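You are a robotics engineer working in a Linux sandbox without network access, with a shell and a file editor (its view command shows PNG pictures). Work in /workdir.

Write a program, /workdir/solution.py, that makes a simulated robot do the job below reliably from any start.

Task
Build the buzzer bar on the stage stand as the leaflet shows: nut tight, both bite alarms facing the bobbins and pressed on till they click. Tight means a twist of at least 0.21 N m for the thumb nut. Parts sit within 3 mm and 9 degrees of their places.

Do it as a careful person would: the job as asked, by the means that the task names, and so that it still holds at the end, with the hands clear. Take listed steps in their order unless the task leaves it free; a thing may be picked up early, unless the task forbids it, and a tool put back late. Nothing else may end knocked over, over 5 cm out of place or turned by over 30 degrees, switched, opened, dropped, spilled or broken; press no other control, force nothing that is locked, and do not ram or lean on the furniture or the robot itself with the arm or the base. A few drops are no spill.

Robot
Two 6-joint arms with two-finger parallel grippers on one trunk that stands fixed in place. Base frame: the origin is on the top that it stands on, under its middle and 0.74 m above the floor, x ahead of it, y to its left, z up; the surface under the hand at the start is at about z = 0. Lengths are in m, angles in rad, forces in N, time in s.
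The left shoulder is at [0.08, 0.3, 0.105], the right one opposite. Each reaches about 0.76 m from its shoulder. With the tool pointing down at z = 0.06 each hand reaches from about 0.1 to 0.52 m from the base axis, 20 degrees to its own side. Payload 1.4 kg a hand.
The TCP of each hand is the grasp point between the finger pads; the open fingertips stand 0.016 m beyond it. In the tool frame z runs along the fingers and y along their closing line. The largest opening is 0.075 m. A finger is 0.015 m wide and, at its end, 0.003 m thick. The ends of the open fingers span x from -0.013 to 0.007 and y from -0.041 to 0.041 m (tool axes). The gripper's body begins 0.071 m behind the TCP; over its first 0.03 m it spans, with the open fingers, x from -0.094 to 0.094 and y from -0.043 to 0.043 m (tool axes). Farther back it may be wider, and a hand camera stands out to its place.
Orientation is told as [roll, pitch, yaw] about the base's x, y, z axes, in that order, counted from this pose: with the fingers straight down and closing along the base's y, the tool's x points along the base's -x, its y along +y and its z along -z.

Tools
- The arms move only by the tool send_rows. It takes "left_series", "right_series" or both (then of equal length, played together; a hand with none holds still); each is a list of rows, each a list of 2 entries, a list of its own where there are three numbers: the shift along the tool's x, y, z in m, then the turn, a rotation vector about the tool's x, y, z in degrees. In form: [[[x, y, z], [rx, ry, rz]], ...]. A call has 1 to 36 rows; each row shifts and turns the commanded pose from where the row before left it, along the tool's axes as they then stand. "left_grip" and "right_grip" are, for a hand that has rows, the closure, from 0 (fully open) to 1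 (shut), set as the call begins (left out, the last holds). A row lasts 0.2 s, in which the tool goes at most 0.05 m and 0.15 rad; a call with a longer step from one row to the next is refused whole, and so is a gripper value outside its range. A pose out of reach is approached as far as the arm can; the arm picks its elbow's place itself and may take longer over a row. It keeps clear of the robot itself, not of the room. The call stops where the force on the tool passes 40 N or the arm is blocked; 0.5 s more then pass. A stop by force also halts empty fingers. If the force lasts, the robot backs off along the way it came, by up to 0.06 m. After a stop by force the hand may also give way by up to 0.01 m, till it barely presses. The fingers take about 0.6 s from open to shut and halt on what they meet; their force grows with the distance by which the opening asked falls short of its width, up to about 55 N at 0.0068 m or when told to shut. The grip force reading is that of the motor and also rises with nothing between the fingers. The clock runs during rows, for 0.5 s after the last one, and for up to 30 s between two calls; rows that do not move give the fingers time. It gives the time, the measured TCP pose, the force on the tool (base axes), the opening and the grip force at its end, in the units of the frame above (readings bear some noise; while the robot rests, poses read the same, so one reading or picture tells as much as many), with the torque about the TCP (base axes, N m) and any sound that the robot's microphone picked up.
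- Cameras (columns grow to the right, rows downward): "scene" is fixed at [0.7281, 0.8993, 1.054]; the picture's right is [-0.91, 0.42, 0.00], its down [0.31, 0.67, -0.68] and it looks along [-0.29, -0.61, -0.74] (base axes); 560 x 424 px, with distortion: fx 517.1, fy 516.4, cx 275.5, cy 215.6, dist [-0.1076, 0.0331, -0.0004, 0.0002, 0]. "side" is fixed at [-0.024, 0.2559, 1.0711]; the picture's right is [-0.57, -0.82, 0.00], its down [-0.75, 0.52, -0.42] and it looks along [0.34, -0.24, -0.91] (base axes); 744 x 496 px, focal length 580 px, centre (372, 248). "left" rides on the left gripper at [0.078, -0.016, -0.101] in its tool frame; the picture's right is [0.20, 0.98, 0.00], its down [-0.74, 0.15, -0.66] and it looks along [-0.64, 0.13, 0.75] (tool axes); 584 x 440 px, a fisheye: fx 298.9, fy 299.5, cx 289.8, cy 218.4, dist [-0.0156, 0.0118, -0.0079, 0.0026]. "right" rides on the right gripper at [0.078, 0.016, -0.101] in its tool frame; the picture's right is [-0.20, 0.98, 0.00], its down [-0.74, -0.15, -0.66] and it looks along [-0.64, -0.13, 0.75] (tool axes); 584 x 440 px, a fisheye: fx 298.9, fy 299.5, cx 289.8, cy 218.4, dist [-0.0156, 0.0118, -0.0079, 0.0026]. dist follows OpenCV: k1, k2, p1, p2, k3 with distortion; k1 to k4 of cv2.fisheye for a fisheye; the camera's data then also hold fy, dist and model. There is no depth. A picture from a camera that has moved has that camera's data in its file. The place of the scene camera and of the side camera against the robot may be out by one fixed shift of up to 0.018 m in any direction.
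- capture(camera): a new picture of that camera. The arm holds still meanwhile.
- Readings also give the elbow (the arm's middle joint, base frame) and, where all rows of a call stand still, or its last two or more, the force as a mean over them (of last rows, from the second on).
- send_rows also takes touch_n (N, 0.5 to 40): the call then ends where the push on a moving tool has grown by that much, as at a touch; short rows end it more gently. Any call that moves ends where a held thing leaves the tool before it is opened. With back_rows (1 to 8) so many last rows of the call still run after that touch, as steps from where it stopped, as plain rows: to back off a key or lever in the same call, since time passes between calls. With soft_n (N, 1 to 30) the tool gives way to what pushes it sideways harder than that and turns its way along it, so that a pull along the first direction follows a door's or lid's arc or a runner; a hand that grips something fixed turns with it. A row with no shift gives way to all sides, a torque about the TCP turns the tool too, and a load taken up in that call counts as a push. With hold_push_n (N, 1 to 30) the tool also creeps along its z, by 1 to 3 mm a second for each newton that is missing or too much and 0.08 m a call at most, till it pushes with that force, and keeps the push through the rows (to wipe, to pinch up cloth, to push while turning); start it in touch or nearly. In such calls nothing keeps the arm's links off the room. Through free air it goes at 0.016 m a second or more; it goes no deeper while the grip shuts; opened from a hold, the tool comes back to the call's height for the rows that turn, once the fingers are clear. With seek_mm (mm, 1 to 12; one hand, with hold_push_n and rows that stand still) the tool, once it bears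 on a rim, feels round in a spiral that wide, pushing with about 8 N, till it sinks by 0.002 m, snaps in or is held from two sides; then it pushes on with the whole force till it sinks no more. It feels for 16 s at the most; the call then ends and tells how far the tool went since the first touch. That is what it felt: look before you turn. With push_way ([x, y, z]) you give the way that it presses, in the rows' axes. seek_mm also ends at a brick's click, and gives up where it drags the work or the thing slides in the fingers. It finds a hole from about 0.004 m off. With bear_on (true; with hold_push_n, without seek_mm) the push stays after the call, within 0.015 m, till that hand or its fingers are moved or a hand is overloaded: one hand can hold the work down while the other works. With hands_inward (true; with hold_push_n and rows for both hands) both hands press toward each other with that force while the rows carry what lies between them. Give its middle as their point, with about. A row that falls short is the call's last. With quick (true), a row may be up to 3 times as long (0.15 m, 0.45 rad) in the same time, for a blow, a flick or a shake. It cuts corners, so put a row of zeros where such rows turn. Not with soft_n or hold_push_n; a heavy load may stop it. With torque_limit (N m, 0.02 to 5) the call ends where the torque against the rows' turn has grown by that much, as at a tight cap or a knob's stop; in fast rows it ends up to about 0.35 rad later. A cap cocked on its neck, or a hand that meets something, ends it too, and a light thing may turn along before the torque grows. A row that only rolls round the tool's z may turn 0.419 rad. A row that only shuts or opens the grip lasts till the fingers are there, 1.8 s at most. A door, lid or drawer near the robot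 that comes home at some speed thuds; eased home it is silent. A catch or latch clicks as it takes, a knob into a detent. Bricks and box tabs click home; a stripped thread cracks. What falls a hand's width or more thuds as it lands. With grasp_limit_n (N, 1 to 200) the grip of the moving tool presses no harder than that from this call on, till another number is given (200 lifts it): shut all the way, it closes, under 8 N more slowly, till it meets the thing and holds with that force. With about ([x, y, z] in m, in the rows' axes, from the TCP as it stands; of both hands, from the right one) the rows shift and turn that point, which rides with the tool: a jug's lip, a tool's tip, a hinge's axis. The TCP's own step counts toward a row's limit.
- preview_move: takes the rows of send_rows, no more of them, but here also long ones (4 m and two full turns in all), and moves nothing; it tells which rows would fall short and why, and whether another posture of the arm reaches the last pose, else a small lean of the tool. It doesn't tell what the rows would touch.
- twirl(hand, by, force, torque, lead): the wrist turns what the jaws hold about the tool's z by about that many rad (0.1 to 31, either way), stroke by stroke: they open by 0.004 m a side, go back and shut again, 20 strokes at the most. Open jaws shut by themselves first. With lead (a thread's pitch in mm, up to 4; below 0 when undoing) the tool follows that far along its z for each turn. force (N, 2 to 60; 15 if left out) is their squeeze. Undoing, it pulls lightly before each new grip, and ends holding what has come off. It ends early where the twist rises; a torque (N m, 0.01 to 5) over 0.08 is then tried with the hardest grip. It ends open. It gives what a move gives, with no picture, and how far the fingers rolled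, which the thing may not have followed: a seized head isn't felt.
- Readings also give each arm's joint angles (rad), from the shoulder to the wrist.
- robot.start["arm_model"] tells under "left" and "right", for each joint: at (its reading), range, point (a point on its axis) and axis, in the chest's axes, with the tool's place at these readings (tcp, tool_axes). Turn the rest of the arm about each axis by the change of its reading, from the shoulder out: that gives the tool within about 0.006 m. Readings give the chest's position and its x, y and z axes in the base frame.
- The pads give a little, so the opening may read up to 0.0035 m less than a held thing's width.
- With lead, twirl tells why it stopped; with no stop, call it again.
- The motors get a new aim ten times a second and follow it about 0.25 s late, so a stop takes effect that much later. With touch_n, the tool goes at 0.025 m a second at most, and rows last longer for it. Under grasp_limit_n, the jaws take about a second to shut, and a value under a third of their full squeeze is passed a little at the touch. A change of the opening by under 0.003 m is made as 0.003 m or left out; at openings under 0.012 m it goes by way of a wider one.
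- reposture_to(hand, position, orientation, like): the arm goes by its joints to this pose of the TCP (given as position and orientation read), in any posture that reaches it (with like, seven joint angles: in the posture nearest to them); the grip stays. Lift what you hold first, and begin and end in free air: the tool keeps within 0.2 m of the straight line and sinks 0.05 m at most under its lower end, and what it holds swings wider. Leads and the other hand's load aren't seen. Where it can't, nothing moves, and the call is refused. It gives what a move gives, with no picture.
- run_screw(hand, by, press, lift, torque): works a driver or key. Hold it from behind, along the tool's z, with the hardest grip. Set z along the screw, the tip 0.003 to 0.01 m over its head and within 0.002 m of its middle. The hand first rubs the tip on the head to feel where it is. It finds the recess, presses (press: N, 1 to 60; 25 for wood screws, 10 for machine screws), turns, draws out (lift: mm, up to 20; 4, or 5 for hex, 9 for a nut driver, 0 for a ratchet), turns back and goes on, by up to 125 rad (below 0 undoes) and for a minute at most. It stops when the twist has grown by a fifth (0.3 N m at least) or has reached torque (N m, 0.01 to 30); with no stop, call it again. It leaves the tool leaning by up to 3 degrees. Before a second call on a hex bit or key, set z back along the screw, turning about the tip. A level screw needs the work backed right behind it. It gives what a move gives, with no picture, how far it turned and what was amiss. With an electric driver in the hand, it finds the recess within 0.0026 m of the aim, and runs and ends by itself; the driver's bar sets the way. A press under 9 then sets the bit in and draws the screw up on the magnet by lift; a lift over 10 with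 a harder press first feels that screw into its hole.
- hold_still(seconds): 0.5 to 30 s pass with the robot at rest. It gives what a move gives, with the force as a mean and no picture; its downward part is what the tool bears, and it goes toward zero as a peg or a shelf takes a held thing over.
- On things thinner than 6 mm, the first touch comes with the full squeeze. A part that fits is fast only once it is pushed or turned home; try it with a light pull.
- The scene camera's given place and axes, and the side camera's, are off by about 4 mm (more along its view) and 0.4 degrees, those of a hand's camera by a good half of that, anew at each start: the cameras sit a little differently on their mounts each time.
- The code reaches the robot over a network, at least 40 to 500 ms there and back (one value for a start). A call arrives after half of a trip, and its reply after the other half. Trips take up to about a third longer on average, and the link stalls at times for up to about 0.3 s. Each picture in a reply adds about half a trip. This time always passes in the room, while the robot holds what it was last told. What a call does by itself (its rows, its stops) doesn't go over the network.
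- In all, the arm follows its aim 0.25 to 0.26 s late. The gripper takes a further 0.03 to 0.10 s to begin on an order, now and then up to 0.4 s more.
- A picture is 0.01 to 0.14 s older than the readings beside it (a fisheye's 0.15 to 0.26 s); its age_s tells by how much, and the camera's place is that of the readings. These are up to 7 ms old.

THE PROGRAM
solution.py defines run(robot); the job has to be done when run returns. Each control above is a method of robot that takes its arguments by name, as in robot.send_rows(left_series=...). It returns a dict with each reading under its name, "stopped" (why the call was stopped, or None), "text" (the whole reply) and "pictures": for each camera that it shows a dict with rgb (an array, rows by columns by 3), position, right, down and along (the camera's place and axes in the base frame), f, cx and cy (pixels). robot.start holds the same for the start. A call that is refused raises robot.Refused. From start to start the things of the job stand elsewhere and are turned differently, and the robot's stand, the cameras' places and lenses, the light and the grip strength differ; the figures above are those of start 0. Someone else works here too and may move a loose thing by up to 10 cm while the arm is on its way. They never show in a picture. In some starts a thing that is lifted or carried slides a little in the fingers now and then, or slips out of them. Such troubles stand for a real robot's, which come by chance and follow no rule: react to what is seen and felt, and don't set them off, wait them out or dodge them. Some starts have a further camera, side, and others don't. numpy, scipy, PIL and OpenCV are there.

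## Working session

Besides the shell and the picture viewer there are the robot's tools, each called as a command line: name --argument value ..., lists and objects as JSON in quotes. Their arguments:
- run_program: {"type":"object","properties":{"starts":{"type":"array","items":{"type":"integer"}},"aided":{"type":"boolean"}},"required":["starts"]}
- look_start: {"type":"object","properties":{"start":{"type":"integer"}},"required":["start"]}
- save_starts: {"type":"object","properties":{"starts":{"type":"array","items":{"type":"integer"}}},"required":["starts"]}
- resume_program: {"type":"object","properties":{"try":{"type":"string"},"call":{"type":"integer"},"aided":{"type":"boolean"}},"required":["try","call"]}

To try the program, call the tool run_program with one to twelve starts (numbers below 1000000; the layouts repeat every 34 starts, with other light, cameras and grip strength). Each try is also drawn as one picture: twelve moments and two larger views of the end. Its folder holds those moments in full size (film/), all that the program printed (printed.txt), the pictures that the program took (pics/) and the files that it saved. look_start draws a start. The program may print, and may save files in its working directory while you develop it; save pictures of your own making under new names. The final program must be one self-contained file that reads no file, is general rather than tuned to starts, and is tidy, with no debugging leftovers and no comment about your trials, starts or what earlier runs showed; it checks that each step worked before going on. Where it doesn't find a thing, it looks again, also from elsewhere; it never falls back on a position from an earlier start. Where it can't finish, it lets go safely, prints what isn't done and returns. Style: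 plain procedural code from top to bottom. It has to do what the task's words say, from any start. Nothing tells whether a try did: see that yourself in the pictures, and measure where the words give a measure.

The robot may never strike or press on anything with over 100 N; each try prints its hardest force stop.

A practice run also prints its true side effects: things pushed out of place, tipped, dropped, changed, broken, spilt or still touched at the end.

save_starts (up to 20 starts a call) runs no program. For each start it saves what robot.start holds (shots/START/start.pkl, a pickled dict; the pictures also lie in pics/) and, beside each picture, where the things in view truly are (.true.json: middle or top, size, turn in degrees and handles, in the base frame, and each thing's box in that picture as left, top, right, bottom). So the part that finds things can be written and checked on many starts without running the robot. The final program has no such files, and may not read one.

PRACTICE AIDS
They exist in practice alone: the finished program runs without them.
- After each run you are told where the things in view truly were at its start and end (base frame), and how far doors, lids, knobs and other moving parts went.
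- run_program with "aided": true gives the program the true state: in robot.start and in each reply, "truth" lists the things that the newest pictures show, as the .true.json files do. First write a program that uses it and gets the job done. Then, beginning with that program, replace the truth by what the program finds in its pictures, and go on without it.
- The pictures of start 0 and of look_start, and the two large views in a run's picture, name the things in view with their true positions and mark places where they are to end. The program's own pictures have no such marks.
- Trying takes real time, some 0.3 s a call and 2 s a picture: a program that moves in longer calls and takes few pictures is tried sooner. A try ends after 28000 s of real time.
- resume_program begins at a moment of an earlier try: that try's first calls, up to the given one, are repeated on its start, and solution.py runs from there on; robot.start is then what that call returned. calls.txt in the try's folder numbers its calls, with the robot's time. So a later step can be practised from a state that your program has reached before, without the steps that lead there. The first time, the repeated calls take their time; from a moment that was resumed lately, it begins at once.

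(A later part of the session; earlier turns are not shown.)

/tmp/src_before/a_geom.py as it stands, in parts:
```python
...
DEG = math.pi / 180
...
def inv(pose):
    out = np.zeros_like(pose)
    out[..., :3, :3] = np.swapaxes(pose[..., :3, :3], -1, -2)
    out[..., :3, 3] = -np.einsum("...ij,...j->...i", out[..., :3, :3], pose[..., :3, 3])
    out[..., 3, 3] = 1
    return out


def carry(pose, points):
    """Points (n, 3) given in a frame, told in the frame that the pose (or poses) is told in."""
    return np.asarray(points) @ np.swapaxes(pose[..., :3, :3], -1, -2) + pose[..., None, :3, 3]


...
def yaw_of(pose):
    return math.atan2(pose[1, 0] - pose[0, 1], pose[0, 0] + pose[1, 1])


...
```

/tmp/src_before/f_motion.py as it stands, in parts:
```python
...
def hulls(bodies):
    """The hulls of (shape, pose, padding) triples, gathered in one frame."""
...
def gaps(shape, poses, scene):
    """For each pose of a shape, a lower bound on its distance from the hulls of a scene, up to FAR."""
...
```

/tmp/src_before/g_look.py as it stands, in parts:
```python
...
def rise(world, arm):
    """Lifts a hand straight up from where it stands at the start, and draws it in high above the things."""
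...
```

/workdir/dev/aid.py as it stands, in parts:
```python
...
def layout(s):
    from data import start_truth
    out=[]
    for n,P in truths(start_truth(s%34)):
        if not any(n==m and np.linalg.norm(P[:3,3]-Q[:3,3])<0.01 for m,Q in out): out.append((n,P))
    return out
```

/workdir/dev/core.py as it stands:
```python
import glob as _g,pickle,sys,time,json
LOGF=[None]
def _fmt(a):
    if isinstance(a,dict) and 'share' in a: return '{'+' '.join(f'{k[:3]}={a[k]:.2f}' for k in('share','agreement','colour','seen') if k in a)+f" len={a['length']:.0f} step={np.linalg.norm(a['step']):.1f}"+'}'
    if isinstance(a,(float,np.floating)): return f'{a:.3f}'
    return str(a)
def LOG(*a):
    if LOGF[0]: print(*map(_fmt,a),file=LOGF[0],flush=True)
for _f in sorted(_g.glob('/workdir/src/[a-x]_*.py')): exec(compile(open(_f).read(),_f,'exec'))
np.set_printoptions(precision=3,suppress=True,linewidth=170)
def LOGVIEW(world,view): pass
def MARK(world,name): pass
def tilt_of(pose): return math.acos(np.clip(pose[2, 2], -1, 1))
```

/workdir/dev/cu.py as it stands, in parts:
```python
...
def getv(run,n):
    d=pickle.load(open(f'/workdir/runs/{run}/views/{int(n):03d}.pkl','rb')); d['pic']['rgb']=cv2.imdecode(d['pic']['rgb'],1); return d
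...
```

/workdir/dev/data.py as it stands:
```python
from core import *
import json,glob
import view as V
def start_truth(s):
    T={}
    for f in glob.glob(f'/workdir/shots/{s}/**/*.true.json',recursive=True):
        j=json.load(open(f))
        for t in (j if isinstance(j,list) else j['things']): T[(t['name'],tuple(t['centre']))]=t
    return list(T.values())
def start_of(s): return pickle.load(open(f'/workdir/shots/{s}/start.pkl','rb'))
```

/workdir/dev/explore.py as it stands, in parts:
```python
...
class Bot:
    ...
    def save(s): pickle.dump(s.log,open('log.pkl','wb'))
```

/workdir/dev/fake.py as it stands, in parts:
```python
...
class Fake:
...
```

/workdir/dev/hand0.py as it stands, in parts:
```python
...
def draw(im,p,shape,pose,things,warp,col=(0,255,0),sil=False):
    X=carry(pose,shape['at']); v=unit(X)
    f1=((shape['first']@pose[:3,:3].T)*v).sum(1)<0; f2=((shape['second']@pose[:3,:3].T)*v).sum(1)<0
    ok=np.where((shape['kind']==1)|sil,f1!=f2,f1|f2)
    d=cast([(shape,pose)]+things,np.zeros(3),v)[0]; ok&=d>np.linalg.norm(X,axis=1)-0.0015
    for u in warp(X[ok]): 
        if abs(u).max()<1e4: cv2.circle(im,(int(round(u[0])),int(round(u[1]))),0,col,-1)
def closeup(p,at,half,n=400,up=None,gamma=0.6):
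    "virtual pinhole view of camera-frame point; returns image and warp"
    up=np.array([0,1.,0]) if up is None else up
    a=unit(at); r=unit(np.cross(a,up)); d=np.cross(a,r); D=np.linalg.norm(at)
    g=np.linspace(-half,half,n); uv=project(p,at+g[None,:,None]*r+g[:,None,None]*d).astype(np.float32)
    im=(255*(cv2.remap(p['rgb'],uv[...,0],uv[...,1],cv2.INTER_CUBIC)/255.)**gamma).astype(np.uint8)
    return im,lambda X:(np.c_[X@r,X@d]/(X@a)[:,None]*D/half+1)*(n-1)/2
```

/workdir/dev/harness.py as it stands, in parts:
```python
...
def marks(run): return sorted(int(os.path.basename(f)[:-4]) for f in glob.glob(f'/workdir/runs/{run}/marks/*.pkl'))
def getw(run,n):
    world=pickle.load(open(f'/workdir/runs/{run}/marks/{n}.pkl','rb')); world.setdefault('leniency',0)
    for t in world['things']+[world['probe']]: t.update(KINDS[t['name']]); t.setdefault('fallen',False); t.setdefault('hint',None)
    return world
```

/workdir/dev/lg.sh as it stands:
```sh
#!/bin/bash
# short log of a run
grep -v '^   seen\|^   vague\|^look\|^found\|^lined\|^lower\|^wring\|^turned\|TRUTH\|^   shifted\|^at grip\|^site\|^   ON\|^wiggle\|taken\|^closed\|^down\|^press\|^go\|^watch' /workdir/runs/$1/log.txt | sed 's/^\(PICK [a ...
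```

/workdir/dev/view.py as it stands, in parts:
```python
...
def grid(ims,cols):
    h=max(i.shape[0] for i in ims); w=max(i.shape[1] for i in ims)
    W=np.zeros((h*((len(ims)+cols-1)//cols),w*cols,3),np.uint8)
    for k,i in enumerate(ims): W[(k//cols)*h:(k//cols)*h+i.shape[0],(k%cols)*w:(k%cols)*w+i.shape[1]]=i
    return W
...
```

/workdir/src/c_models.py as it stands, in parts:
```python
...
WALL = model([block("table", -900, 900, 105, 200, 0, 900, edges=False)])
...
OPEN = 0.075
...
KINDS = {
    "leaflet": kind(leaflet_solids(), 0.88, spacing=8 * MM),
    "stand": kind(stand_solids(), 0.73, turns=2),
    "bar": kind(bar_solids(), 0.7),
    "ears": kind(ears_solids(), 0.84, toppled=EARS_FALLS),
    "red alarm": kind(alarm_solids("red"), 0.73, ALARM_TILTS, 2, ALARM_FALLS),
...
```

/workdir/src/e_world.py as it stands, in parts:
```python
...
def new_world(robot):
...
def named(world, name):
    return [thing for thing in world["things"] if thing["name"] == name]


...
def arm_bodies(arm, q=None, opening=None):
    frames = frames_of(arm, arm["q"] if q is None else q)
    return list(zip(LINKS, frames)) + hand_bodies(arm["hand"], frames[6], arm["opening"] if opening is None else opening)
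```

View /workdir/pics/a.png

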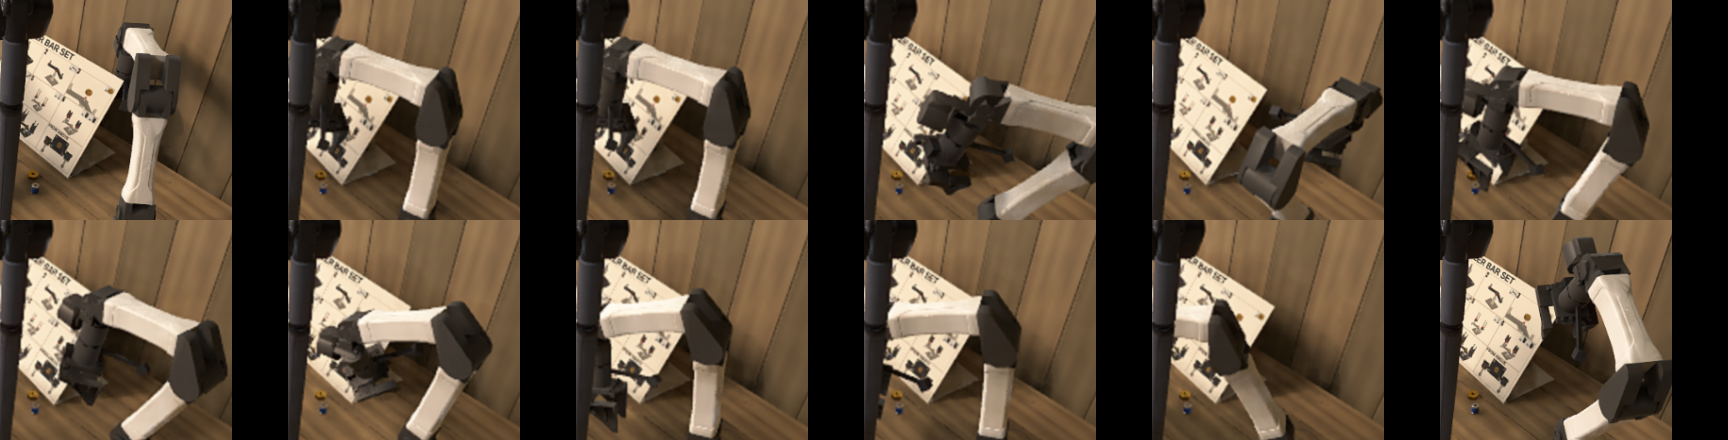

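```bash
cd /workdir/dev && cat fake.py aid.py | head -80; sed -n 1,40p ../src/c_models.py | grep -n -i 'leaflet\|WALL' ; grep -n -A14 'def leaflet_solids' ../src/*.py; grep -n 'WALL =' ../src/*.py
```

```text
# kinematic stand-in for the robot, for checking the planner offline
from aid import *
from data import start_of
class Fake:
    class Refused(Exception): pass
    def __init__(s,n):
        s.start=start_of(n%34); s.pose={h:read_pose(s.start,h) for h in HANDS}; s.open={h:0.075 for h in HANDS}; s.rows=0; s.calls=0
        s.mount={h:inv(s.pose[h])@camera_pose(s.start['pictures'][h]) for h in HANDS}
    def reply(s):
        r=dict(t=0,stopped=None,text='')
        for h in HANDS:
            r[h+'_position']=s.pose[h][:3,3].copy(); r[h+'_orientation']=Rotation.from_matrix((s.pose[h]@inv(DOWN))[:3,:3]).as_euler('xyz'); r[h+'_grip_width']=s.open[h]; r[h+'_ft_force']=np.zeros(3)
        return r
    def send_rows(s,**k):
        s.calls+=1
        for h in HANDS:
            for a,b in k.get(h+'_series',[]):
                assert np.linalg.norm(a)<=0.05 and np.linalg.norm(np.radians(b))<=0.15
                s.pose[h]=s.pose[h]@from_step(np.r_[a,np.radians(b)]); s.rows+=1
                if joints_for(h,s.pose[h])[1]<0: print('LIMIT',h,joints_for(h,s.pose[h])[0])
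            if h+'_grip' in k: s.open[h]=0.075*(1-k[h+'_grip'])
        return s.reply()
    def capture(s,camera):
        C=s.pose[camera]@s.mount[camera]
        return dict(pictures={camera:dict(s.start['pictures'][camera],position=C[:3,3],right=C[:3,0],down=C[:3,1],along=C[:3,2])})
# helpers that use the practice truth
from core import *
NAME={'buzzer bar':'bar','bobbin arm':'arm','snag ears':'ears','red bobbin':'red bobbin','blue bobbin':'blue bobbin','thumb nut':'nut','red bite alarm':'red alarm','blue bite alarm':'blue alarm','peg block':'peg block','leaflet':'leaflet'}
def true_pose(t):
    k=NAME[t['name']]; m=KINDS[k]['shape']
    if k=='leaflet': return level(*t['centre'][:2],0,t['yaw']*DEG)
    P=shift(*t['centre'])@rot_z(t['yaw']*DEG)@rot_x(t['tilt']*DEG)@shift(*-m['centre'])
    if t['tilt']==0 and t['foot_top_z'][0]<0.001: P[2,3]=0
    return P
def truths(truth): return [(NAME[t['name']],true_pose(t)) for t in truth if t['name'] in NAME]
def layout(s):
    from data import start_truth
    out=[]
    for n,P in truths(start_truth(s%34)):
        if not any(n==m and np.linalg.norm(P[:3,3]-Q[:3,3])<0.01 for m,Q in out): out.append((n,P))
    return out
../src/c_models.py:60:def leaflet_solids():
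../src/c_models.py-61-    return [block("paper", -210, 210, 0, 3, 0, 305, pose=shift(0, -0.0965, 0.002) @ rot_x(-30 * DEG)),
../src/c_models.py-62-            solid("paper", rect(-170, 170, -80, 96, 0), rect(-170, 170, 15, 20, 180), edges=False)]
../src/c_models.py-63-
../src/c_models.py-64-
../src/c_models.py-65-WALL = model([block("table", -900, 900, 105, 200, 0, 900, edges=False)])
../src/c_models.py-66-
../src/c_models.py-67-
../src/c_models.py-68-# ---------------------------------------------------------------- the robot's shape
../src/c_models.py-69-
../src/c_models.py-70-OPEN = 0.075
../src/c_models.py-71-# Cuts through a finger: z, the span in x, and the thickness. The first set encloses it, the second traces its tip.
../src/c_models.py-72-FINGER_CUTS = ((16, -7, 6.5, 3.4), (-4, -23, 7, 6.5), (-35, -46, 9, 15), (-48, -66, 9, 20), (-56, -100, 9, 24),
../src/c_models.py-73-               (-69, -100, 9, 24))
../src/c_models.py-74-TIP_CUTS = ((16, -5.2, 5.4, 3.3), (3.7, -16.3, 4.7, 5.0), (-30, -38.7, 9.7, 10.3))
../src/c_models.py:65:WALL = model([block("table", -900, 900, 105, 200, 0, 900, edges=False)])
```

```bash
cd /workdir && cat src/e_world.py
```

```text
# ---------------------------------------------------------------- what is known: one Kalman filter for arms and things
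# An arm's errors: joint offsets, its base, its tool, its camera, a wobble that changes as it moves, and sag.

OFFSET, BASE, TOOL, LENS, WOBBLE, SAG = (slice(k, k + 6) for k in range(0, 36, 6))
WOBBLE_SPREAD = np.r_[[0.6 * MM] * 3, [0.15 * DEG] * 3]
ARM_SPREAD = np.r_[np.array([0.7, 1.0, 1.0, 4.0, 3.0, 2.0]) * DEG, np.array([14, 14, 9]) * MM, [0.6 * DEG] * 3,
                   [1.5 * MM] * 3, [0.4 * DEG] * 3, [2.5 * MM] * 3, [0.5 * DEG] * 3, WOBBLE_SPREAD,
                   np.array([0.001, 0.3, 0.3, 0.5, 0.5, 0.001]) * DEG]
TIME_ALLOWED = 2700


def new_world(robot):
    names = [name for name in KINDS for _ in range(2 if name in PAIRS else 1)] + ["nut"]
    size = len(ARM_SPREAD)
    things = [dict(KINDS[name], name=name, holder=None, seat=None, last=0, failures=[], fallen=False,
                   at=slice(2 * size + 6 * k, 2 * size + 6 * k + 6)) for k, name in enumerate(names)]
    arms = {}
    for k, hand in enumerate(HANDS):
        read = read_pose(robot.start, hand)
        arms[hand] = dict(hand=hand, error=np.zeros(size), at=slice(k * size, (k + 1) * size), aim=read, read=read,
                          q=joints_for(hand, read)[0], opening=robot.start[hand + "_grip_width"], load=None,
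                          offset=np.zeros(6), studied=False, mount=inv(read) @ camera_pose(robot.start["pictures"][hand]))
    world = dict(robot=robot, rng=np.random.default_rng(1), arms=arms, things=things[:-1], probe=things[-1],
                 reply=robot.start, looks=0, clicked=False, leniency=0.0)
    forget(world)
    return world


def forget(world):
    """Forgets all that was seen. What was learnt of the arms' errors stays, as a first guess only."""
    for thing in world["things"] + [world["probe"]]:
        thing.update(pose=None, sure=False, sights=0, hint=None, facing=0.0)
    for arm in world["arms"].values():
        arm["checks"] = 0
    world["cov"] = np.diag(np.r_[ARM_SPREAD, ARM_SPREAD, np.zeros(6 * len(world["things"]) + 6)] ** 2)


def overdue(world):
    return world["reply"]["t"] > TIME_ALLOWED


def named(world, name):
    return [thing for thing in world["things"] if thing["name"] == name]


def partner(world, arm):
    return next(other for other in world["arms"].values() if other is not arm)


def true_joints(q, error):
    lean = np.cumsum(q[..., 1:4], -1)
    loads = np.stack([0 * q[..., 0], np.sin(lean[..., 0]), np.sin(lean[..., 1]), np.sin(lean[..., 2]),
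                      np.sin(q[..., 4]), 0 * q[..., 0]], -1)
    return q + error[OFFSET] + error[SAG] * loads


def true_ends(hand, error):
    """What the errors put before and after the arm's own kinematics."""
    base = shift(*arm_base(hand))
    return base @ from_step(error[BASE]) @ inv(base), from_step(error[TOOL] + error[WOBBLE])


def frames_of(arm, q, error=None):
    """Where the links and the tool truly are when the joints read q."""
    error = arm["error"] if error is None else error
    before, after = true_ends(arm["hand"], error)
    frames = [before @ frame for frame in joint_frames(arm["hand"], true_joints(q, error))]
    return frames[:6] + [frames[6] @ after]


def tool_of(arm, error=None):
    return frames_of(arm, arm["q"], error)[6]


def lens_of(arm, error=None):
    return arm["mount"] @ from_step((arm["error"] if error is None else error)[LENS])


def camera_of(arm, error=None):
    return tool_of(arm, error) @ lens_of(arm, error)


def joints_to(arm, tools):
    """The joint readings that truly put the tool at these poses, and how far they stay from their limits."""
    before, after = true_ends(arm["hand"], arm["error"])
    q = wanted = joints_for(arm["hand"], inv(before) @ tools @ inv(after))[0]
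    for _ in range(2):
        q = q + wanted - true_joints(q, arm["error"])
    return q, np.minimum(q - JOINT_LOW, JOINT_HIGH - q).min(-1)


def pose_of(world, thing):
    return tool_of(world["arms"][thing["holder"]]) @ thing["pose"] if thing["holder"] else thing["pose"]


def adjoint(pose):
    """Turns a small step told in a pose's own frame into the same motion told in the outer frame."""
    axes = pose[:3, :3]
    return np.block([[axes, np.cross(pose[:3, 3], axes.T).T], [np.zeros((3, 3)), axes]])


def arm_twist(world, arm, frame_of):
    """How a frame on an arm moves (6 rows) with each of the filter's numbers."""
    twist, back = np.zeros((6, len(world["cov"]))), inv(frame_of(arm))
    change = np.array([frame_of(arm, arm["error"] + 1e-6 * e) @ back for e in np.eye(len(ARM_SPREAD))]) / 1e-6
    twist[:, arm["at"]] = np.c_[change[:, :3, 3], change[:, 2, 1], change[:, 0, 2], change[:, 1, 0]].T
    return twist


def twist_of(world, thing):
    twist = np.zeros((6, len(world["cov"])))
    if thing["holder"]:
        twist = arm_twist(world, world["arms"][thing["holder"]], tool_of)
    twist[:, thing["at"]] = adjoint(pose_of(world, thing))
    return twist


def put(world, thing, pose, spread, axes, follows=None, holder=None):
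    """Sets a thing's pose, in the room or in a hand. It shares the doubt of what it follows, and has a spread
    of its own along and about the axes of a given frame."""
    cov, at = world["cov"], thing["at"]
    rows = np.zeros((6, len(cov))) if follows is None else adjoint(inv(pose)) @ follows
    shared = rows @ cov
    cov[at], cov[:, at] = shared, shared.T
    cov[at, at] = shared @ rows.T
    thing.update(pose=pose, holder=holder, sure=True)
    loosen(world, thing, spread, axes)


def loosen(world, thing, spread, axes):
    root = adjoint(inv(thing["pose"]) @ axes) * spread
    root[5] *= thing["turns"] < 8
    world["cov"][thing["at"], thing["at"]] += root @ root.T


def reframe(world, thing, change):
    """Tells a thing's pose by another frame on it, as where it is taken for one of its twins."""
    cov, at, rows = world["cov"], thing["at"], adjoint(inv(change))
    cov[at] = rows @ cov[at]
    cov[:, at] = cov[:, at] @ rows.T
    thing["pose"] = thing["pose"] @ change


def learn(world, rows, facts, pull):
    """The filter's update, from what was learnt about some combinations (rows) of its numbers."""
    cov = world["cov"]
    shared = cov @ rows.T
    gain = shared @ np.linalg.inv(np.eye(len(rows)) + facts @ rows @ shared)
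    change = gain @ pull
    cov -= gain @ facts @ shared.T
    cov[:] = (cov + cov.T) / 2
    for arm in world["arms"].values():
        arm["error"] = arm["error"] + change[arm["at"]]
    for thing in world["things"] + [world["probe"]]:
        if thing["pose"] is not None:
            thing["pose"] = thing["pose"] @ from_step(change[thing["at"]])


def note_pose(world, arm, read):
    """Takes in a new reading of the tool's pose. The farther the arm went, the less is left of its old wobble."""
    q = joints_for(arm["hand"], read)[0]
    travel = np.abs(q - arm["q"]).max()
    keep = math.exp(-travel / 0.4 - min(travel / 0.03, 0.15))
    at = np.arange(len(world["cov"]))[arm["at"]][WOBBLE]
    world["cov"][at] *= keep
    world["cov"][:, at] *= keep
    world["cov"][at, at] += (1 - keep ** 2) * WOBBLE_SPREAD ** 2
    arm["error"][WOBBLE] *= keep
    arm.update(read=read, q=q)


def mount_of(arm):
    """The place on the table under an arm's shoulder."""
    return shift(*arm_base(arm["hand"])[:2] + arm["error"][BASE][:2])


def fixtures(world):
    """The arms' mounts, and the trunk that stands between them."""
    drift = np.mean([arm["error"][BASE][:2] for arm in world["arms"].values()], axis=0)
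    return [(TRUNK, shift(*drift))] + [(MOUNT, mount_of(arm)) for arm in world["arms"].values()]


def arm_bodies(arm, q=None, opening=None):
    frames = frames_of(arm, arm["q"] if q is None else q)
    return list(zip(LINKS, frames)) + hand_bodies(arm["hand"], frames[6], arm["opening"] if opening is None else opening)
```

```bash
cd /workdir/dev && cat > risechk.py <<'E'
from plan1 import *
import core
def riseway(world,arm):
    got=[]
    f=core.follow; core.follow=lambda w,a,way,left,opening=None: got.append(way); core.rise(world,arm); core.follow=f
    return got[0]
if __name__=='__main__':
  for s in range(34):
    world=new_world(Fake(s)); T=layout(s); out=[]
    for h,arm in world['arms'].items():
        way=riseway(world,arm)
        L=[P for n,P in T if n=='leaflet'][0]
        sc=hulls([(KINDS['leaflet']['shape'],L,0.)]); sw=hulls([(WALL,L,0.)]); so=hulls([(KINDS[n]['shape'],P,0.) for n,P in T if n!='leaflet'])
        g=lambda sc:np.min([gaps(sh,P,sc) for sh,P in arm_bodies(arm,way,OPEN)[2:]],axis=0)
        a,b,c=g(sc),g(sw),g(so)
        out.append(f"{h[0]} tcp {arm['read'][:3,3]} leaf {a[0]*1e3:.0f}>{a.min()*1e3:.0f}@{a.argmin()}/{len(a)} wall {b[0]*1e3:.0f}>{b.min()*1e3:.0f} oth {c[0]*1e3:.0f}>{c.min()*1e3:.0f}")
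    print(s,L[:2,3],round(yaw_of(L)/DEG),*out)
E
python3 risechk.py
```

```text
0 [ 0.695 -0.126] -88 l tcp [0.398 0.298 0.132] leaf 50>50@0/36 wall 50>50 oth 47>47 r tcp [ 0.399 -0.298  0.131] leaf 50>50@0/36 wall 50>50 oth 50>50
1 [ 0.661 -0.079] -86 l tcp [0.398 0.298 0.132] leaf 50>50@0/36 wall 50>50 oth 50>50 r tcp [ 0.399 -0.298  0.131] leaf 50>50@0/36 wall 50>50 oth 50>50
2 [ 0.553 -0.088] -138 l tcp [0.399 0.298 0.127] leaf 50>50@0/36 wall 50>50 oth 50>50 r tcp [ 0.307 -0.298  0.128] leaf -4>-4@0/29 wall -1>-1 oth 50>50
3 [ 0.543 -0.237] -136 l tcp [0.399 0.298 0.131] leaf 50>50@0/36 wall 50>50 oth 28>28 r tcp [ 0.388 -0.22   0.131] leaf 14>14@0/32 wall 50>50 oth 50>50
4 [ 0.695 -0.056] -94 l tcp [0.399 0.298 0.131] leaf 50>50@0/36 wall 50>50 oth 50>50 r tcp [ 0.399 -0.298  0.131] leaf 50>50@0/36 wall 50>50 oth 50>50
5 [0.659 0.2  ] -92 l tcp [0.397 0.298 0.133] leaf 50>50@0/36 wall 50>50 oth 50>50 r tcp [ 0.399 -0.298  0.131] leaf 50>50@0/36 wall 50>50 oth 50>50
6 [ 0.577 -0.11 ] -141 l tcp [0.398 0.298 0.133] leaf 50>50@0/36 wall 50>50 oth 50>50 r tcp [ 0.3   -0.242  0.131] leaf -6>-6@0/25 wall 50>50 oth 50>50
7 [ 0.567 -0.175] -134 l tcp [0.397 0.298 0.132] leaf 50>50@0/36 wall 50>50 oth 50>50 r tcp [ 0.307 -0.298  0.131] leaf 15>15@0/29 wall 50>50 oth 38>37
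8 [ 0.513 -0.105] -139 l tcp [0.398 0.298 0.126] leaf 50>50@0/36 wall 50>50 oth 21>21 r tcp [ 0.399 -0.298  0.13 ] leaf -11>-29@6/36 wall -79>-79 oth 50>50
9 [ 0.508 -0.237] -143 l tcp [0.399 0.298 0.132] leaf 50>50@0/36 wall 50>50 oth 50>50 r tcp [ 0.3   -0.242  0.131] leaf 19>19@0/25 wall 50>50 oth 50>50
10 [ 0.681 -0.097] -137 l tcp [0.398 0.298 0.135] leaf 50>50@0/36 wall 50>50 oth 50>50 r tcp [ 0.4   -0.298  0.131] leaf 13>13@0/36 wall 35>35 oth 50>50
11 [0.664 0.133] -77 l tcp [0.399 0.298 0.123] leaf 50>50@0/36 wall 50>50 oth 50>50 r tcp [ 0.397 -0.298  0.131] leaf 50>50@0/36 wall 50>50 oth 50>50
12 [0.688 0.012] -81 l tcp [0.399 0.298 0.121] leaf 50>50@0/37 wall 50>50 oth 50>50 r tcp [ 0.398 -0.298  0.131] leaf 50>50@0/36 wall 50>50 oth 50>50
13 [0.669 0.04 ] -91 l tcp [0.399 0.297 0.121] leaf 50>50@0/37 wall 50>50 oth 50>50 r tcp [ 0.398 -0.298  0.131] leaf 50>50@0/36 wall 50>50 oth 50>50
14 [ 0.562 -0.126] -138 l tcp [0.398 0.298 0.131] leaf 50>50@0/36 wall 50>50 oth 50>50 r tcp [ 0.3   -0.242  0.131] leaf 7>7@0/25 wall 50>50 oth 50>50
15 [ 0.641 -0.118] -124 l tcp [0.399 0.298 0.12 ] leaf 50>50@0/37 wall 50>50 oth 50>50 r tcp [ 0.397 -0.298  0.132] leaf 12>12@0/36 wall 50>50 oth 50>50
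16 [ 0.611 -0.175] -132 l tcp [0.398 0.298 0.125] leaf 50>50@0/36 wall 50>50 oth 50>50 r tcp [ 0.308 -0.298  0.126] leaf 45>45@0/29 wall 50>50 oth 50>50
17 [ 0.588 -0.192] -133 l tcp [0.399 0.298 0.121] leaf 50>50@0/37 wall 50>50 oth 50>50 r tcp [ 0.389 -0.219  0.131] leaf 19>19@0/32 wall 50>50 oth 50>50
18 [ 0.722 -0.088] -90 l tcp [0.398 0.299 0.12 ] leaf 50>50@0/36 wall 50>50 oth 30>30 r tcp [ 0.4   -0.298  0.131] leaf 50>50@0/36 wall 50>50 oth 43>43
19 [ 0.533 -0.087] -136 l tcp [0.4   0.298 0.119] leaf 50>50@0/37 wall 50>50 oth 50>50 r tcp [ 0.294 -0.377  0.13 ] leaf 49>49@0/35 wall -62>-62 oth 50>50
20 [ 0.585 -0.19 ] -134 l tcp [0.4   0.298 0.112] leaf 50>50@0/37 wall 50>50 oth 49>49 r tcp [ 0.389 -0.219  0.13 ] leaf 14>14@0/32 wall 50>50 oth 50>50
21 [0.699 0.041] -87 l tcp [0.398 0.298 0.133] leaf 50>50@0/36 wall 50>50 oth 50>50 r tcp [ 0.397 -0.298  0.131] leaf 50>50@0/36 wall 50>50 oth 34>34
22 [ 0.673 -0.075] -88 l tcp [0.397 0.298 0.132] leaf 50>50@0/36 wall 50>50 oth 48>48 r tcp [ 0.397 -0.298  0.131] leaf 50>50@0/36 wall 50>50 oth 50>50
23 [ 0.651 -0.11 ] -145 l tcp [0.4   0.298 0.11 ] leaf 50>50@0/37 wall 50>50 oth 50>50 r tcp [ 0.39  -0.219  0.131] leaf -13>-13@0/32 wall 50>50 oth 50>50
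24 [ 0.68  -0.107] -141 l tcp [0.399 0.298 0.131] leaf 50>50@0/36 wall 50>50 oth 42>42 r tcp [ 0.398 -0.298  0.131] leaf 5>5@0/36 wall 23>23 oth 50>50
25 [ 0.619 -0.084] -130 l tcp [0.399 0.298 0.129] leaf 50>50@0/36 wall 50>50 oth 50>50 r tcp [ 0.389 -0.219  0.131] leaf 3>3@0/32 wall 50>50 oth 50>50
26 [0.654 0.052] -90 l tcp [0.4   0.298 0.113] leaf 50>50@0/37 wall 50>50 oth 33>33 r tcp [ 0.4   -0.298  0.13 ] leaf 50>50@0/36 wall 50>50 oth 50>50
27 [ 0.62  -0.061] -91 l tcp [0.398 0.298 0.134] leaf 50>50@0/36 wall 50>50 oth 50>50 r tcp [ 0.398 -0.298  0.131] leaf 50>50@0/36 wall 50>50 oth 50>50
28 [ 0.622 -0.176] -137 l tcp [0.398 0.298 0.131] leaf 50>50@0/36 wall 50>50 oth 50>50 r tcp [ 0.388 -0.219  0.131] leaf 21>21@0/32 wall 50>50 oth 49>49
29 [ 0.696 -0.027] -94 l tcp [0.398 0.298 0.131] leaf 50>50@0/36 wall 50>50 oth 50>50 r tcp [ 0.398 -0.298  0.131] leaf 50>50@0/36 wall 50>50 oth 50>50
30 [0.662 0.113] -91 l tcp [0.398 0.298 0.133] leaf 50>50@0/36 wall 50>50 oth 50>50 r tcp [ 0.399 -0.298  0.131] leaf 50>50@0/36 wall 50>50 oth 50>50
31 [ 0.54  -0.199] -136 l tcp [0.397 0.298 0.131] leaf 50>50@0/36 wall 50>50 oth 50>50 r tcp [ 0.299 -0.242  0.131] leaf 28>28@0/25 wall 50>50 oth 50>50
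32 [ 0.528 -0.072] -128 l tcp [0.187 0.626 0.122] leaf 50>50@0/61 wall 50>50 oth 50>50 r tcp [ 0.299 -0.242  0.131] leaf -10>-10@0/25 wall 50>50 oth 50>50
33 [ 0.706 -0.053] -95 l tcp [0.398 0.298 0.132] leaf 50>50@0/36 wall 50>50 oth 50>50 r tcp [ 0.398 -0.298  0.131] leaf 50>50@0/36 wall 50>50 oth 50>50
```

```bash
cd /workdir && bash dev/lg.sh 020_start111 120 | sed -n '/step arm/,$p' | head -60; echo ------; bash dev/lg.sh 020_start113 120 | head -70
```

```text
MARK step arm 157 437.900 look 44
PICK arm left 0.062 [0.425 0.185 0.019]
PUT arm [0.282 0.387 0.   ]
PICK arm left 0.127 [0.283 0.382 0.018]
FIT arm 0.362
MARK lined 191 508.100 look 56
SITS arm True [ 0.139 -0.321  0.556] [-0.075  0.257 -0.158]
SEATED arm True [-0.033 -0.003  0.846] [4.518 1.372 0.097]
MARK step arm 203 523.800 look 58
PICK arm right 0.554 [ 0.107 -0.071  0.018]
FIT arm 0.631
HEARD 214 thud
HALT stopped in row 14 (right hand): the held thing left the tool; the commanded pose is now the measured one [] [0.4, -
LOST arm
   unclear arm False 11.805 -0.722 {sha=0.07 agr=-0.97 col=0.00 see=1.00 len=386 step=2.5}
hint arm [ 0.57  -0.082  2.346] [0. 0. 1.] 1.261 {sha=0.65 agr=0.82 col=0.00 see=1.00 len=41 step=0.7}
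   unclear arm False 13.544 -0.658 {sha=0.13 agr=-0.94 col=0.00 see=0.67 len=347 step=3.8}
   unclear arm False 7.002 -0.499 {sha=0.22 agr=-0.52 col=0.00 see=0.81 len=257 step=3.6}
   unclear arm False 10.439 -0.729 {sha=0.06 agr=-0.99 col=0.00 see=1.00 len=398 step=2.2}
   unclear arm False 12.258 -0.704 {sha=0.09 agr=-0.98 col=0.00 see=0.62 len=262 step=2.4}
   unclear arm True 6.994 -0.281 {sha=0.26 agr=0.77 col=0.00 see=1.00 len=412 step=4.1}
hint arm [ 0.456 -0.161 -0.975] [0. 0. 1.] 1.135 {sha=0.55 agr=1.00 col=0.00 see=0.45 len=53 step=1.9}
hint arm [ 0.558 -0.089  2.323] [0. 0. 1.] 1.295 {sha=0.58 agr=0.68 col=0.00 see=0.56 len=34 step=1.4}
hint arm [ 0.558 -0.087  2.269] [0. 0. 1.] 1.176 {sha=0.55 agr=0.86 col=0.00 see=1.00 len=41 step=0.8}
   unclear arm False 6.397 -0.518 {sha=0.20 agr=-0.50 col=0.00 see=0.54 len=207 step=3.3}
      3 no plan arm
PICK red alarm left 0.131 [0.563 0.089 0.03 ]
PUT red alarm [0.498 0.029 0.013]
PICK red alarm left 0.163 [0.516 0.071 0.03 ]
PUT red alarm [0.279 0.297 0.   ]
     10 no plan arm
MARK FAILED 338 883.700 look 115
END cpu 191.732
------
hint leaflet [ 0.7    0.106 -1.253] [0. 0. 1.] 1.434 {sha=0.92 agr=0.96 col=0.00 see=0.62 len=533 step=2.8}
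hint arm [0.295 0.408 0.618] [0. 0. 1.] 1.284 {sha=0.51 agr=0.59 col=0.00 see=1.00 len=262 step=0.7}
   unclear peg block True 24.815 0.088 {sha=0.74 agr=0.88 col=0.00 see=0.66 len=68 step=1.6}
   unclear red alarm True 25.446 0.090 {sha=0.79 agr=0.69 col=0.31 see=1.00 len=190 step=1.8}
hint leaflet [ 0.659  0.115 -1.387] [0. 0. 1.] 1.554 {sha=0.91 agr=0.96 col=0.00 see=0.62 len=538 step=1.5}
hint arm [0.296 0.405 0.622] [0. 0. 1.] 1.237 {sha=0.52 agr=0.58 col=0.00 see=1.00 len=258 step=0.8}
   unclear peg block True 24.871 0.069 {sha=0.72 agr=0.87 col=0.00 see=0.65 len=70 step=1.5}
   unclear red alarm True 25.543 0.090 {sha=0.79 agr=0.69 col=0.29 see=1.00 len=188 step=1.4}
hint arm [0.298 0.408 0.565] [0. 0. 1.] 1.049 {sha=0.48 agr=0.72 col=0.00 see=0.87 len=126 step=1.7}
hint arm [ 0.625 -0.069  1.723] [0. 0. 1.] 1.085 {sha=0.57 agr=1.00 col=0.00 see=1.00 len=42 step=2.5}
hint arm [0.3   0.41  0.514] [0. 0. 1.] 1.189 {sha=0.53 agr=0.71 col=0.00 see=1.00 len=146 step=1.5}
MARK step bar 38 77.500 look 20
PICK bar left 0.104 [ 0.213 -0.056  0.019]
FIT bar 0.305
MARK lined 57 120.200 look 27
SITS bar True [ 0.182 -0.263  0.083] [ 0.266 -0.078  0.045]
SEATED bar True [0.044 0.176 0.901] [4.828 0.282 0.05 ]
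MARK step nut 69 132.300 look 29
PICK nut right 0.069 [ 0.395 -0.114  0.019]
pick: not there [ 0.001 -0.    -0.     0.    -0.     0.001]
PICK nut right 0.079 [ 0.398 -0.117  0.019]
FIT nut 0.563
MARK lined 94 178.800 look 38
SITS nut True [-0.826 -0.06   8.648] [ 1.066 -0.041  0.084]
SEATED nut True [-0.106 -0.079  7.363] [ 0.051 -0.027 -0.   ]
STROKE left 23 10.000
NUT [-0.039 -0.121  4.023  7.646  2.552  0.003]
NUT [-0.055 -0.101  1.262 10.477  3.956  0.007]
HALT stopped in row 9 (left hand): the torque grew by the amount asked; the commanded pose is now the measured one [] [-
NUT [-0.069 -0.08  -0.091 12.361  4.793  0.011]
MARK snug 147 364.200 look 44
NUT [-0.073 -0.074 -0.185 12.872  7.2    0.028]
MARK step arm 153 372.800 look 45
no plan arm
PICK red alarm left 0.038 [0.431 0.204 0.02 ]
PUT red alarm [0.208 0.198 0.013]
      3 no plan arm
PICK arm left 0.089 [0.294 0.401 0.018]
FIT arm 0.326
MARK lined 233 498.700 look 80
SITS arm True [0.178 0.721 0.013] [ 1.138 -0.236 -0.446]
SEATED arm True [-0.015  0.005  0.519] [ 4.869 -0.32  -0.172]
MARK step arm 245 511.200 look 82
no plan arm
PICK ears left 0.114 [0.453 0.084 0.067]
PUT ears [ 0.189 -0.007  0.   ]
      4 no plan arm
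hint arm [ 0.617 -0.032  0.197] [0. 0. 1.] 1.160 {sha=0.59 agr=0.65 col=0.00 see=1.00 len=45 step=0.4}
no plan arm
PICK red bobbin left 0.125 [ 0.253 -0.003  0.02 ]
PUT red bobbin [0.114 0.002 0.   ]
   unclear arm False 11.967 -0.101 {sha=0.44 agr=0.67 col=0.00 see=1.00 len=529 step=5.0}
hint arm [ 0.679 -0.058 -1.454] [0. 0. 1.] 0.990 {sha=0.45 agr=1.00 col=0.00 see=1.00 len=81 step=1.2}
hint arm [ 0.613 -0.012 -2.818] [0. 0. 1.] 1.149 {sha=0.39 agr=0.98 col=0.00 see=1.00 len=35 step=3.5}
      3 no plan arm
hint arm [ 0.64  -0.198 -3.114] [0. 0. 1.] 1.087 {sha=0.49 agr=0.83 col=0.00 see=0.76 len=423 step=1.8}
hint arm [ 0.623 -0.044  0.542] [0. 0. 1.] 1.323 {sha=0.74 agr=0.51 col=0.00 see=1.00 len=32 step=1.0}
hint arm [ 0.647 -0.192  3.369] [0. 0. 1.] 1.088 {sha=0.53 agr=0.91 col=0.00 see=0.73 len=387 step=1.8}
hint arm [ 0.634 -0.078  1.865] [0. 0. 1.] 1.381 {sha=0.90 agr=1.00 col=0.00 see=1.00 len=30 step=0.1}
MARK FAILED 470 912.200 look 187
END cpu 154.141
```

```bash
cd /workdir/dev && python3 - <<'E'
from harness import *
for run in ('020_start113','020_start111'):
    M=marks(run); print(M)
    for n in ([153,245,470] if '113' in run else [338]):
        w=getw(run,n)
        for t in named(w,'arm')+named(w,'leaflet'): print(n,t['name'],t['sure'],t['sights'],t['fallen'],t['pose'][:3,3],yaw_of(t['pose'])/DEG,t['pose'][2,:3],bool(t['seat']))
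E
grep -n 'found arm' ../runs/020_start113/log.txt ../runs/020_start111/log.txt | cut -c1-200; sed -n 1,58p ../src/c_models.py
```

```text
[38, 57, 69, 94, 147, 153, 233, 245, 470]
153 arm True 4.1266997257711875 False [ 0.536  0.304 -0.   ] 8.054530693475007 [ 0.    -0.001  1.   ] False
153 arm True 1.6921946386972821 False [ 0.617 -0.036  0.   ] 6.948362859943144 [0.    0.001 1.   ] False
153 leaflet True 13.56219265871211 False [0.662 0.127 0.   ] -76.97691643631072 [ 0.001 -0.008  1.   ] False
245 arm True 9.518443134707113 False [0.339 0.078 0.076] -90.14585858193321 [0.009 0.078 0.997] True
245 arm True 2.211393159550302 False [ 0.616 -0.032  0.   ] 9.223094221535545 [0.    0.001 1.   ] False
245 leaflet True 24.608524722045402 False [0.662 0.128 0.   ] -77.14519642542675 [ 0.002 -0.009  1.   ] False
470 arm True 19.57816307554051 False [0.344 0.081 0.077] -89.62663927001286 [0.02  0.084 0.996] True
470 arm False 0.2912623542847901 False [ 0.644 -0.196  0.   ] -171.59009309619333 [-0.  0.  1.] False
470 leaflet True 54.66549729380081 False [0.667 0.133 0.001] -76.51697002580825 [ 0.002 -0.006  1.   ] False
[49, 68, 80, 98, 151, 157, 191, 203, 338]
338 arm True 32.759582138011865 False [0.369 0.107 0.077] -135.56818286783587 [-0.02   0.087  0.996] True
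338 arm True 0 False [ 0.516 -0.12  -0.001] 131.64024076103155 [-0.018 -0.005  1.   ] False
338 leaflet True 35.82511061859032 False [ 0.509 -0.231  0.   ] -142.1187412319852 [-0.002 -0.004  1.   ] False
../runs/020_start113/log.txt:74:found arm [0.61  0.318 2.014] [0. 0. 1.] 2.075 {sha=0.69 agr=1.00 col=0.00 see=1.00 len=69 step=1.7}
../runs/020_start113/log.txt:127:found arm [ 0.637 -0.203  3.23 ] [0. 0. 1.] 2.329 {sha=0.68 agr=0.84 col=0.00 see=0.91 len=616 step=2.1}
../runs/020_start113/log.txt:141:found arm [ 0.54   0.31  -0.033] [0. 0. 1.] 2.399 {sha=0.82 agr=0.99 col=0.00 see=1.00 len=48 step=2.8}
../runs/020_start113/log.txt:199:found arm [ 0.614 -0.034  0.124] [0. 0. 1.] 2.215 {sha=0.58 agr=0.94 col=0.00 see=1.00 len=52 step=0.9}
../runs/020_start113/log.txt:608:found arm [0.296 0.402 0.622] [0. 0. 1.] 2.606 {sha=0.75 agr=0.95 col=0.00 see=1.00 len=271 step=4.1}
../runs/020_start113/log.txt:799:found arm [ 0.625 -0.079 -2.75 ] [0. 0. 1.] 2.105 {sha=0.62 agr=0.93 col=0.00 see=1.00 len=114 step=3.4}
../runs/020_start113/log.txt:1020:found arm [ 0.625 -0.07   2.043] [0. 0. 1.] 2.250 {sha=0.74 agr=0.00 col=0.00 see=1.00 len=81 step=2.8}
../runs/020_start113/log.txt:1100:found arm [ 0.631 -0.08  -2.732] [0. 0. 1.] 2.144 {sha=0.65 agr=0.90 col=0.00 see=1.00 len=112 step=4.4}
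../runs/020_start113/log.txt:1218:found arm [ 0.645 -0.198 -3.001] [0. 0. 1.] 2.458 {sha=0.68 agr=0.86 col=0.00 see=0.89 len=450 step=1.3}
../runs/020_start111/log.txt:9:found arm [0.441 0.197 1.217] [0. 0. 1.] 2.309 {sha=0.66 agr=0.46 col=0.00 see=1.00 len=199 step=0.9}
../runs/020_start111/log.txt:29:found arm [0.436 0.192 1.26 ] [0. 0. 1.] 2.239 {sha=0.62 agr=0.41 col=0.00 see=1.00 len=196 step=0.5}
../runs/020_start111/log.txt:54:found arm [ 0.114 -0.066  0.2  ] [0. 0. 1.] 2.561 {sha=0.77 agr=0.80 col=0.00 see=1.00 len=317 step=1.2}
../runs/020_start111/log.txt:703:found arm [ 0.6    0.659 -3.29 ] [0. 0. 1.] 2.159 {sha=0.81 agr=0.79 col=0.00 see=1.00 len=67 step=3.0}
../runs/020_start111/log.txt:759:found arm [ 0.52  -0.118  2.299] [0. 0. 1.] 2.361 {sha=0.74 agr=0.98 col=0.00 see=1.00 len=94 step=2.1}


# ---------------------------------------------------------------- the things of the job
# Measures in mm. Seen from the front of the finished set, x runs to the right, y to the back and z up.

def stand_solids():
    washers = [rod("steel", 44 * i, 31.5 * j, 7.5, 8.4, 17.7) for i in (-1, 1) for j in (-1, 1)]
    return [block("black", -54.3, 54.3, -41.7, 41.7, 0, 7.5), *washers,
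            solid("steel", circle(0, 0, 7.5, 34), circle(0, 0, 13.4, 34), circle(0, 0, 17.5, 22)),
            rod("steel", 0, 0, 17.5, 55.4, 21.8), rod("steel", 0, 0, 55.4, 61.5, 27),
            solid("steel", square(0, 0, 61.5, 11.9), square(0, 0, 71.4, 11.9), square(0, 0, 74.3, 8)),
            rod("steel", 0, 0, 74.3, 91, 7.7)]


def bar_solids():
    solids = [block("black", -14.3, 14.3, -14.3, 14.3, 0, 12.8, hole=square(0, 0, 0, 12.4))]
    for s in (-1, 1):
        a, b = np.array([13 * s, 1.8]), np.array([85 * s, -36])
        across = unit((b - a)[::-1] * [-1, 1]) * 6.4
        ring = np.array([a - across, b - across, b + across, a + across])
        solids += [solid("black", np.c_[ring, [0] * 4], np.c_[ring, [12.8] * 4]), rod("black", 85 * s, -30, 0, 13, 29),
                   solid("steel", *(square(85 * s, -30, z, width) for z, width in ((13, 9.8), (40.5, 9.8), (43.6, 6))))]
    return solids


def arm_solids():
    return [block("steel", -12.7, 12.7, -12.7, 12.7, 0.2, 7.5, hole=square(0, 0, 0, 11.1)),
            block("steel", -4.7, 4.7, -50.5, -12, 0.8, 6.2), solid("steel", circle(0, -58, 1, 19), circle(0, -58, 7.7, 17.9)),
            rod("steel", 0, -58, 7.7, 27.2, 4.1)]


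def ears_solids():
    rods = [part for x in (-18, 18) for part in (rod("grey", x, 24, 6.6, 112, 5.2), rod("lime", x, 24, 112, 119.3, 6.7))]
    return [block("black", -12.7, 12.7, -12.7, 14.5, 0, 6.8, hole=square(0, 0, 0, 10.9)),
            block("black", -23.5, 23.5, 13.6, 29.7, 0, 6.6), *rods]


def alarm_solids(colour):
    horns = [solid("grey", rect(*sorted((4.1 * s, 21 * s)), -11.4, 11.4, 62.5),
                   rect(*sorted((14.9 * s, 20 * s)), -11.4, 11.4, 85.5)) for s in (-1, 1)]
    body = solid("grey", rect(-18.5, 18.5, -11.5, 11.5, 13.6, 1.5), rect(-20.7, 20.7, -13.7, 13.7, 16.4, 2.9),
                 rect(-20.7, 20.7, -13.7, 13.7, 62.5, 2.9))
    knobs = [rod("steel", x, 45, 13.7, 19.5, 10, pose=rot_x(math.pi / 2), edges=False) for x in (-10, 10)]
    return [block(colour, -10.7, 10.7, -10.7, 10.7, 0, 13.6, hole=square(0, 0, 0, 11)), body, *horns, *knobs]


def bobbin_solids(colour):
    return [rod("steel", 0, 0, 0, 4.5, 19.4), rod(colour, 0, 0, 4.5, 22.6, 19),
            rod("steel", 0, 0, 22.6, 26.6, 19.4, hole=circle(0, 0, 0, 5.6, 10))]


def nut_solids():
    return [rod("brass", 0, 0, 0.2, 11.6, 29.1, hole=circle(0, 0, 0, 8.5, 10))]


def peg_solids():
    return [block("wood", -34.6, 34.6, -34.6, 34.6, 0, 11), rod("wood", 0, 0, 11, 22.6, 7)]
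```

```bash
cd /workdir/dev && grep -n '^look\|arm' ../runs/020_start113/log.txt | sed -n 1,200p | awk -F: '$1<330' | grep -B1 ' arm' | grep -v '^--' | grep -v alarm | cut -c1-150 | grep -B1 ' arm' | grep -v '^--'
```

```text
10:hint arm [0.295 0.408 0.618] [0. 0. 1.] 1.284 {sha=0.51 agr=0.59 col=0.00 see=1.00 len=262 step=0.7}
31:hint arm [0.296 0.405 0.622] [0. 0. 1.] 1.237 {sha=0.52 agr=0.58 col=0.00 see=1.00 len=258 step=0.8}
52:hint arm [0.298 0.408 0.565] [0. 0. 1.] 1.049 {sha=0.48 agr=0.72 col=0.00 see=0.87 len=126 step=1.7}
63:look 7 right
67:hint arm [ 0.625 -0.069  1.723] [0. 0. 1.] 1.085 {sha=0.57 agr=1.00 col=0.00 see=1.00 len=42 step=2.5}
74:found arm [0.61  0.318 2.014] [0. 0. 1.] 2.075 {sha=0.69 agr=1.00 col=0.00 see=1.00 len=69 step=1.7}
91:hint arm [0.3   0.41  0.514] [0. 0. 1.] 1.189 {sha=0.53 agr=0.71 col=0.00 see=1.00 len=146 step=1.5}
104:   seen arm True 1.000 28.260 -0.159 1.164 {sha=0.38 agr=0.77 col=0.00 see=1.00 len=87 step=2.5}
126:look 16 right
127:found arm [ 0.637 -0.203  3.23 ] [0. 0. 1.] 2.329 {sha=0.68 agr=0.84 col=0.00 see=0.91 len=616 step=2.1}
129:look 17 right
131:   seen arm True 1.000 107.248 -0.166 1.736 {sha=0.38 agr=0.67 col=0.00 see=1.00 len=430 step=1.2}
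133:look 18 left
135:   vague arm False 1.000 107.124 -0.341 4.995 {sha=0.20 agr=0.98 col=0.00 see=1.00 len=429 step=1.7}
141:found arm [ 0.54   0.31  -0.033] [0. 0. 1.] 2.399 {sha=0.82 agr=0.99 col=0.00 see=1.00 len=48 step=2.8}
143:look 20 left
145:   seen arm True 0.433 72.330 0.287 2.109 {sha=0.87 agr=0.43 col=0.00 see=0.74 len=37 step=1.6}
198:   vague arm False 1.000 38.143 -0.207 0.882 {sha=0.46 agr=-0.18 col=0.00 see=1.00 len=171 step=2.2}
199:found arm [ 0.614 -0.034  0.124] [0. 0. 1.] 2.215 {sha=0.58 agr=0.94 col=0.00 see=1.00 len=52 step=0.9}
259:look 30 right
265:   vague arm True 0.279 23.209 -0.310 1.830 {sha=0.33 agr=0.00 col=0.00 see=0.22 len=18 step=1.2}
282:   vague arm True 0.327 39.599 -0.268 2.925 {sha=0.27 agr=0.97 col=0.00 see=0.24 len=23 step=1.4}
308:   seen arm True 1.000 53.097 -0.000 1.060 {sha=0.54 agr=1.00 col=0.00 see=1.00 len=37 step=1.2}
326:   seen arm True 1.000 53.073 -0.059 0.925 {sha=0.48 agr=1.00 col=0.00 see=1.00 len=43 step=0.5}
```

```bash
cd /workdir/dev && cat > cuat.py <<'E'
# close-ups at a place: cuat.py run x y z half view...
from cu import *
run=sys.argv[1]; x,y,z,half=map(float,sys.argv[2:6]); out=[]
for n in sys.argv[6:]:
    d=getv(run,n); p=d['pic']; Ci=inv(d['C'])
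    im,warp=hand0.closeup(p,carry(Ci,[[x,y,z]])[0],half,340,up=d['C'][2,:3]); plain=im.copy()
    T=[(nm,Ci@P) for nm,P,_,_ in d['things']]
    for nm,Q in T: hand0.draw(im,p,KINDS[nm]['shape'],Q,[(KINDS[m]['shape'],R) for m,R in T if R is not Q],warp,(0,255,0) if nm=='arm' else (255,0,255))
    cv2.putText(plain,str(n),(4,14),0,0.5,(255,255,0)); out.append((plain,im))
V.save(V.grid([r[0] for r in out]+[r[1] for r in out],len(out)))
E
grep -n '^look' ../runs/020_start113/log.txt | awk -F: '$1<205' | tail -16 | tr '\n' ' '; python3 cuat.py 020_start113 0.62 -0.1 0.01 0.16 16 17 18 25 26
```

```text
80:look 10 right 93:look 11 right 98:look 12 left 106:look 13 right 113:look 14 right 124:look 15 left 126:look 16 right 129:look 17 right 133:look 18 left 137:look 19 left 143:look 20 left 154:look 21 left 165:look 22 left 176:look 23 left 189:look 24 left 200:look 25 right 
```

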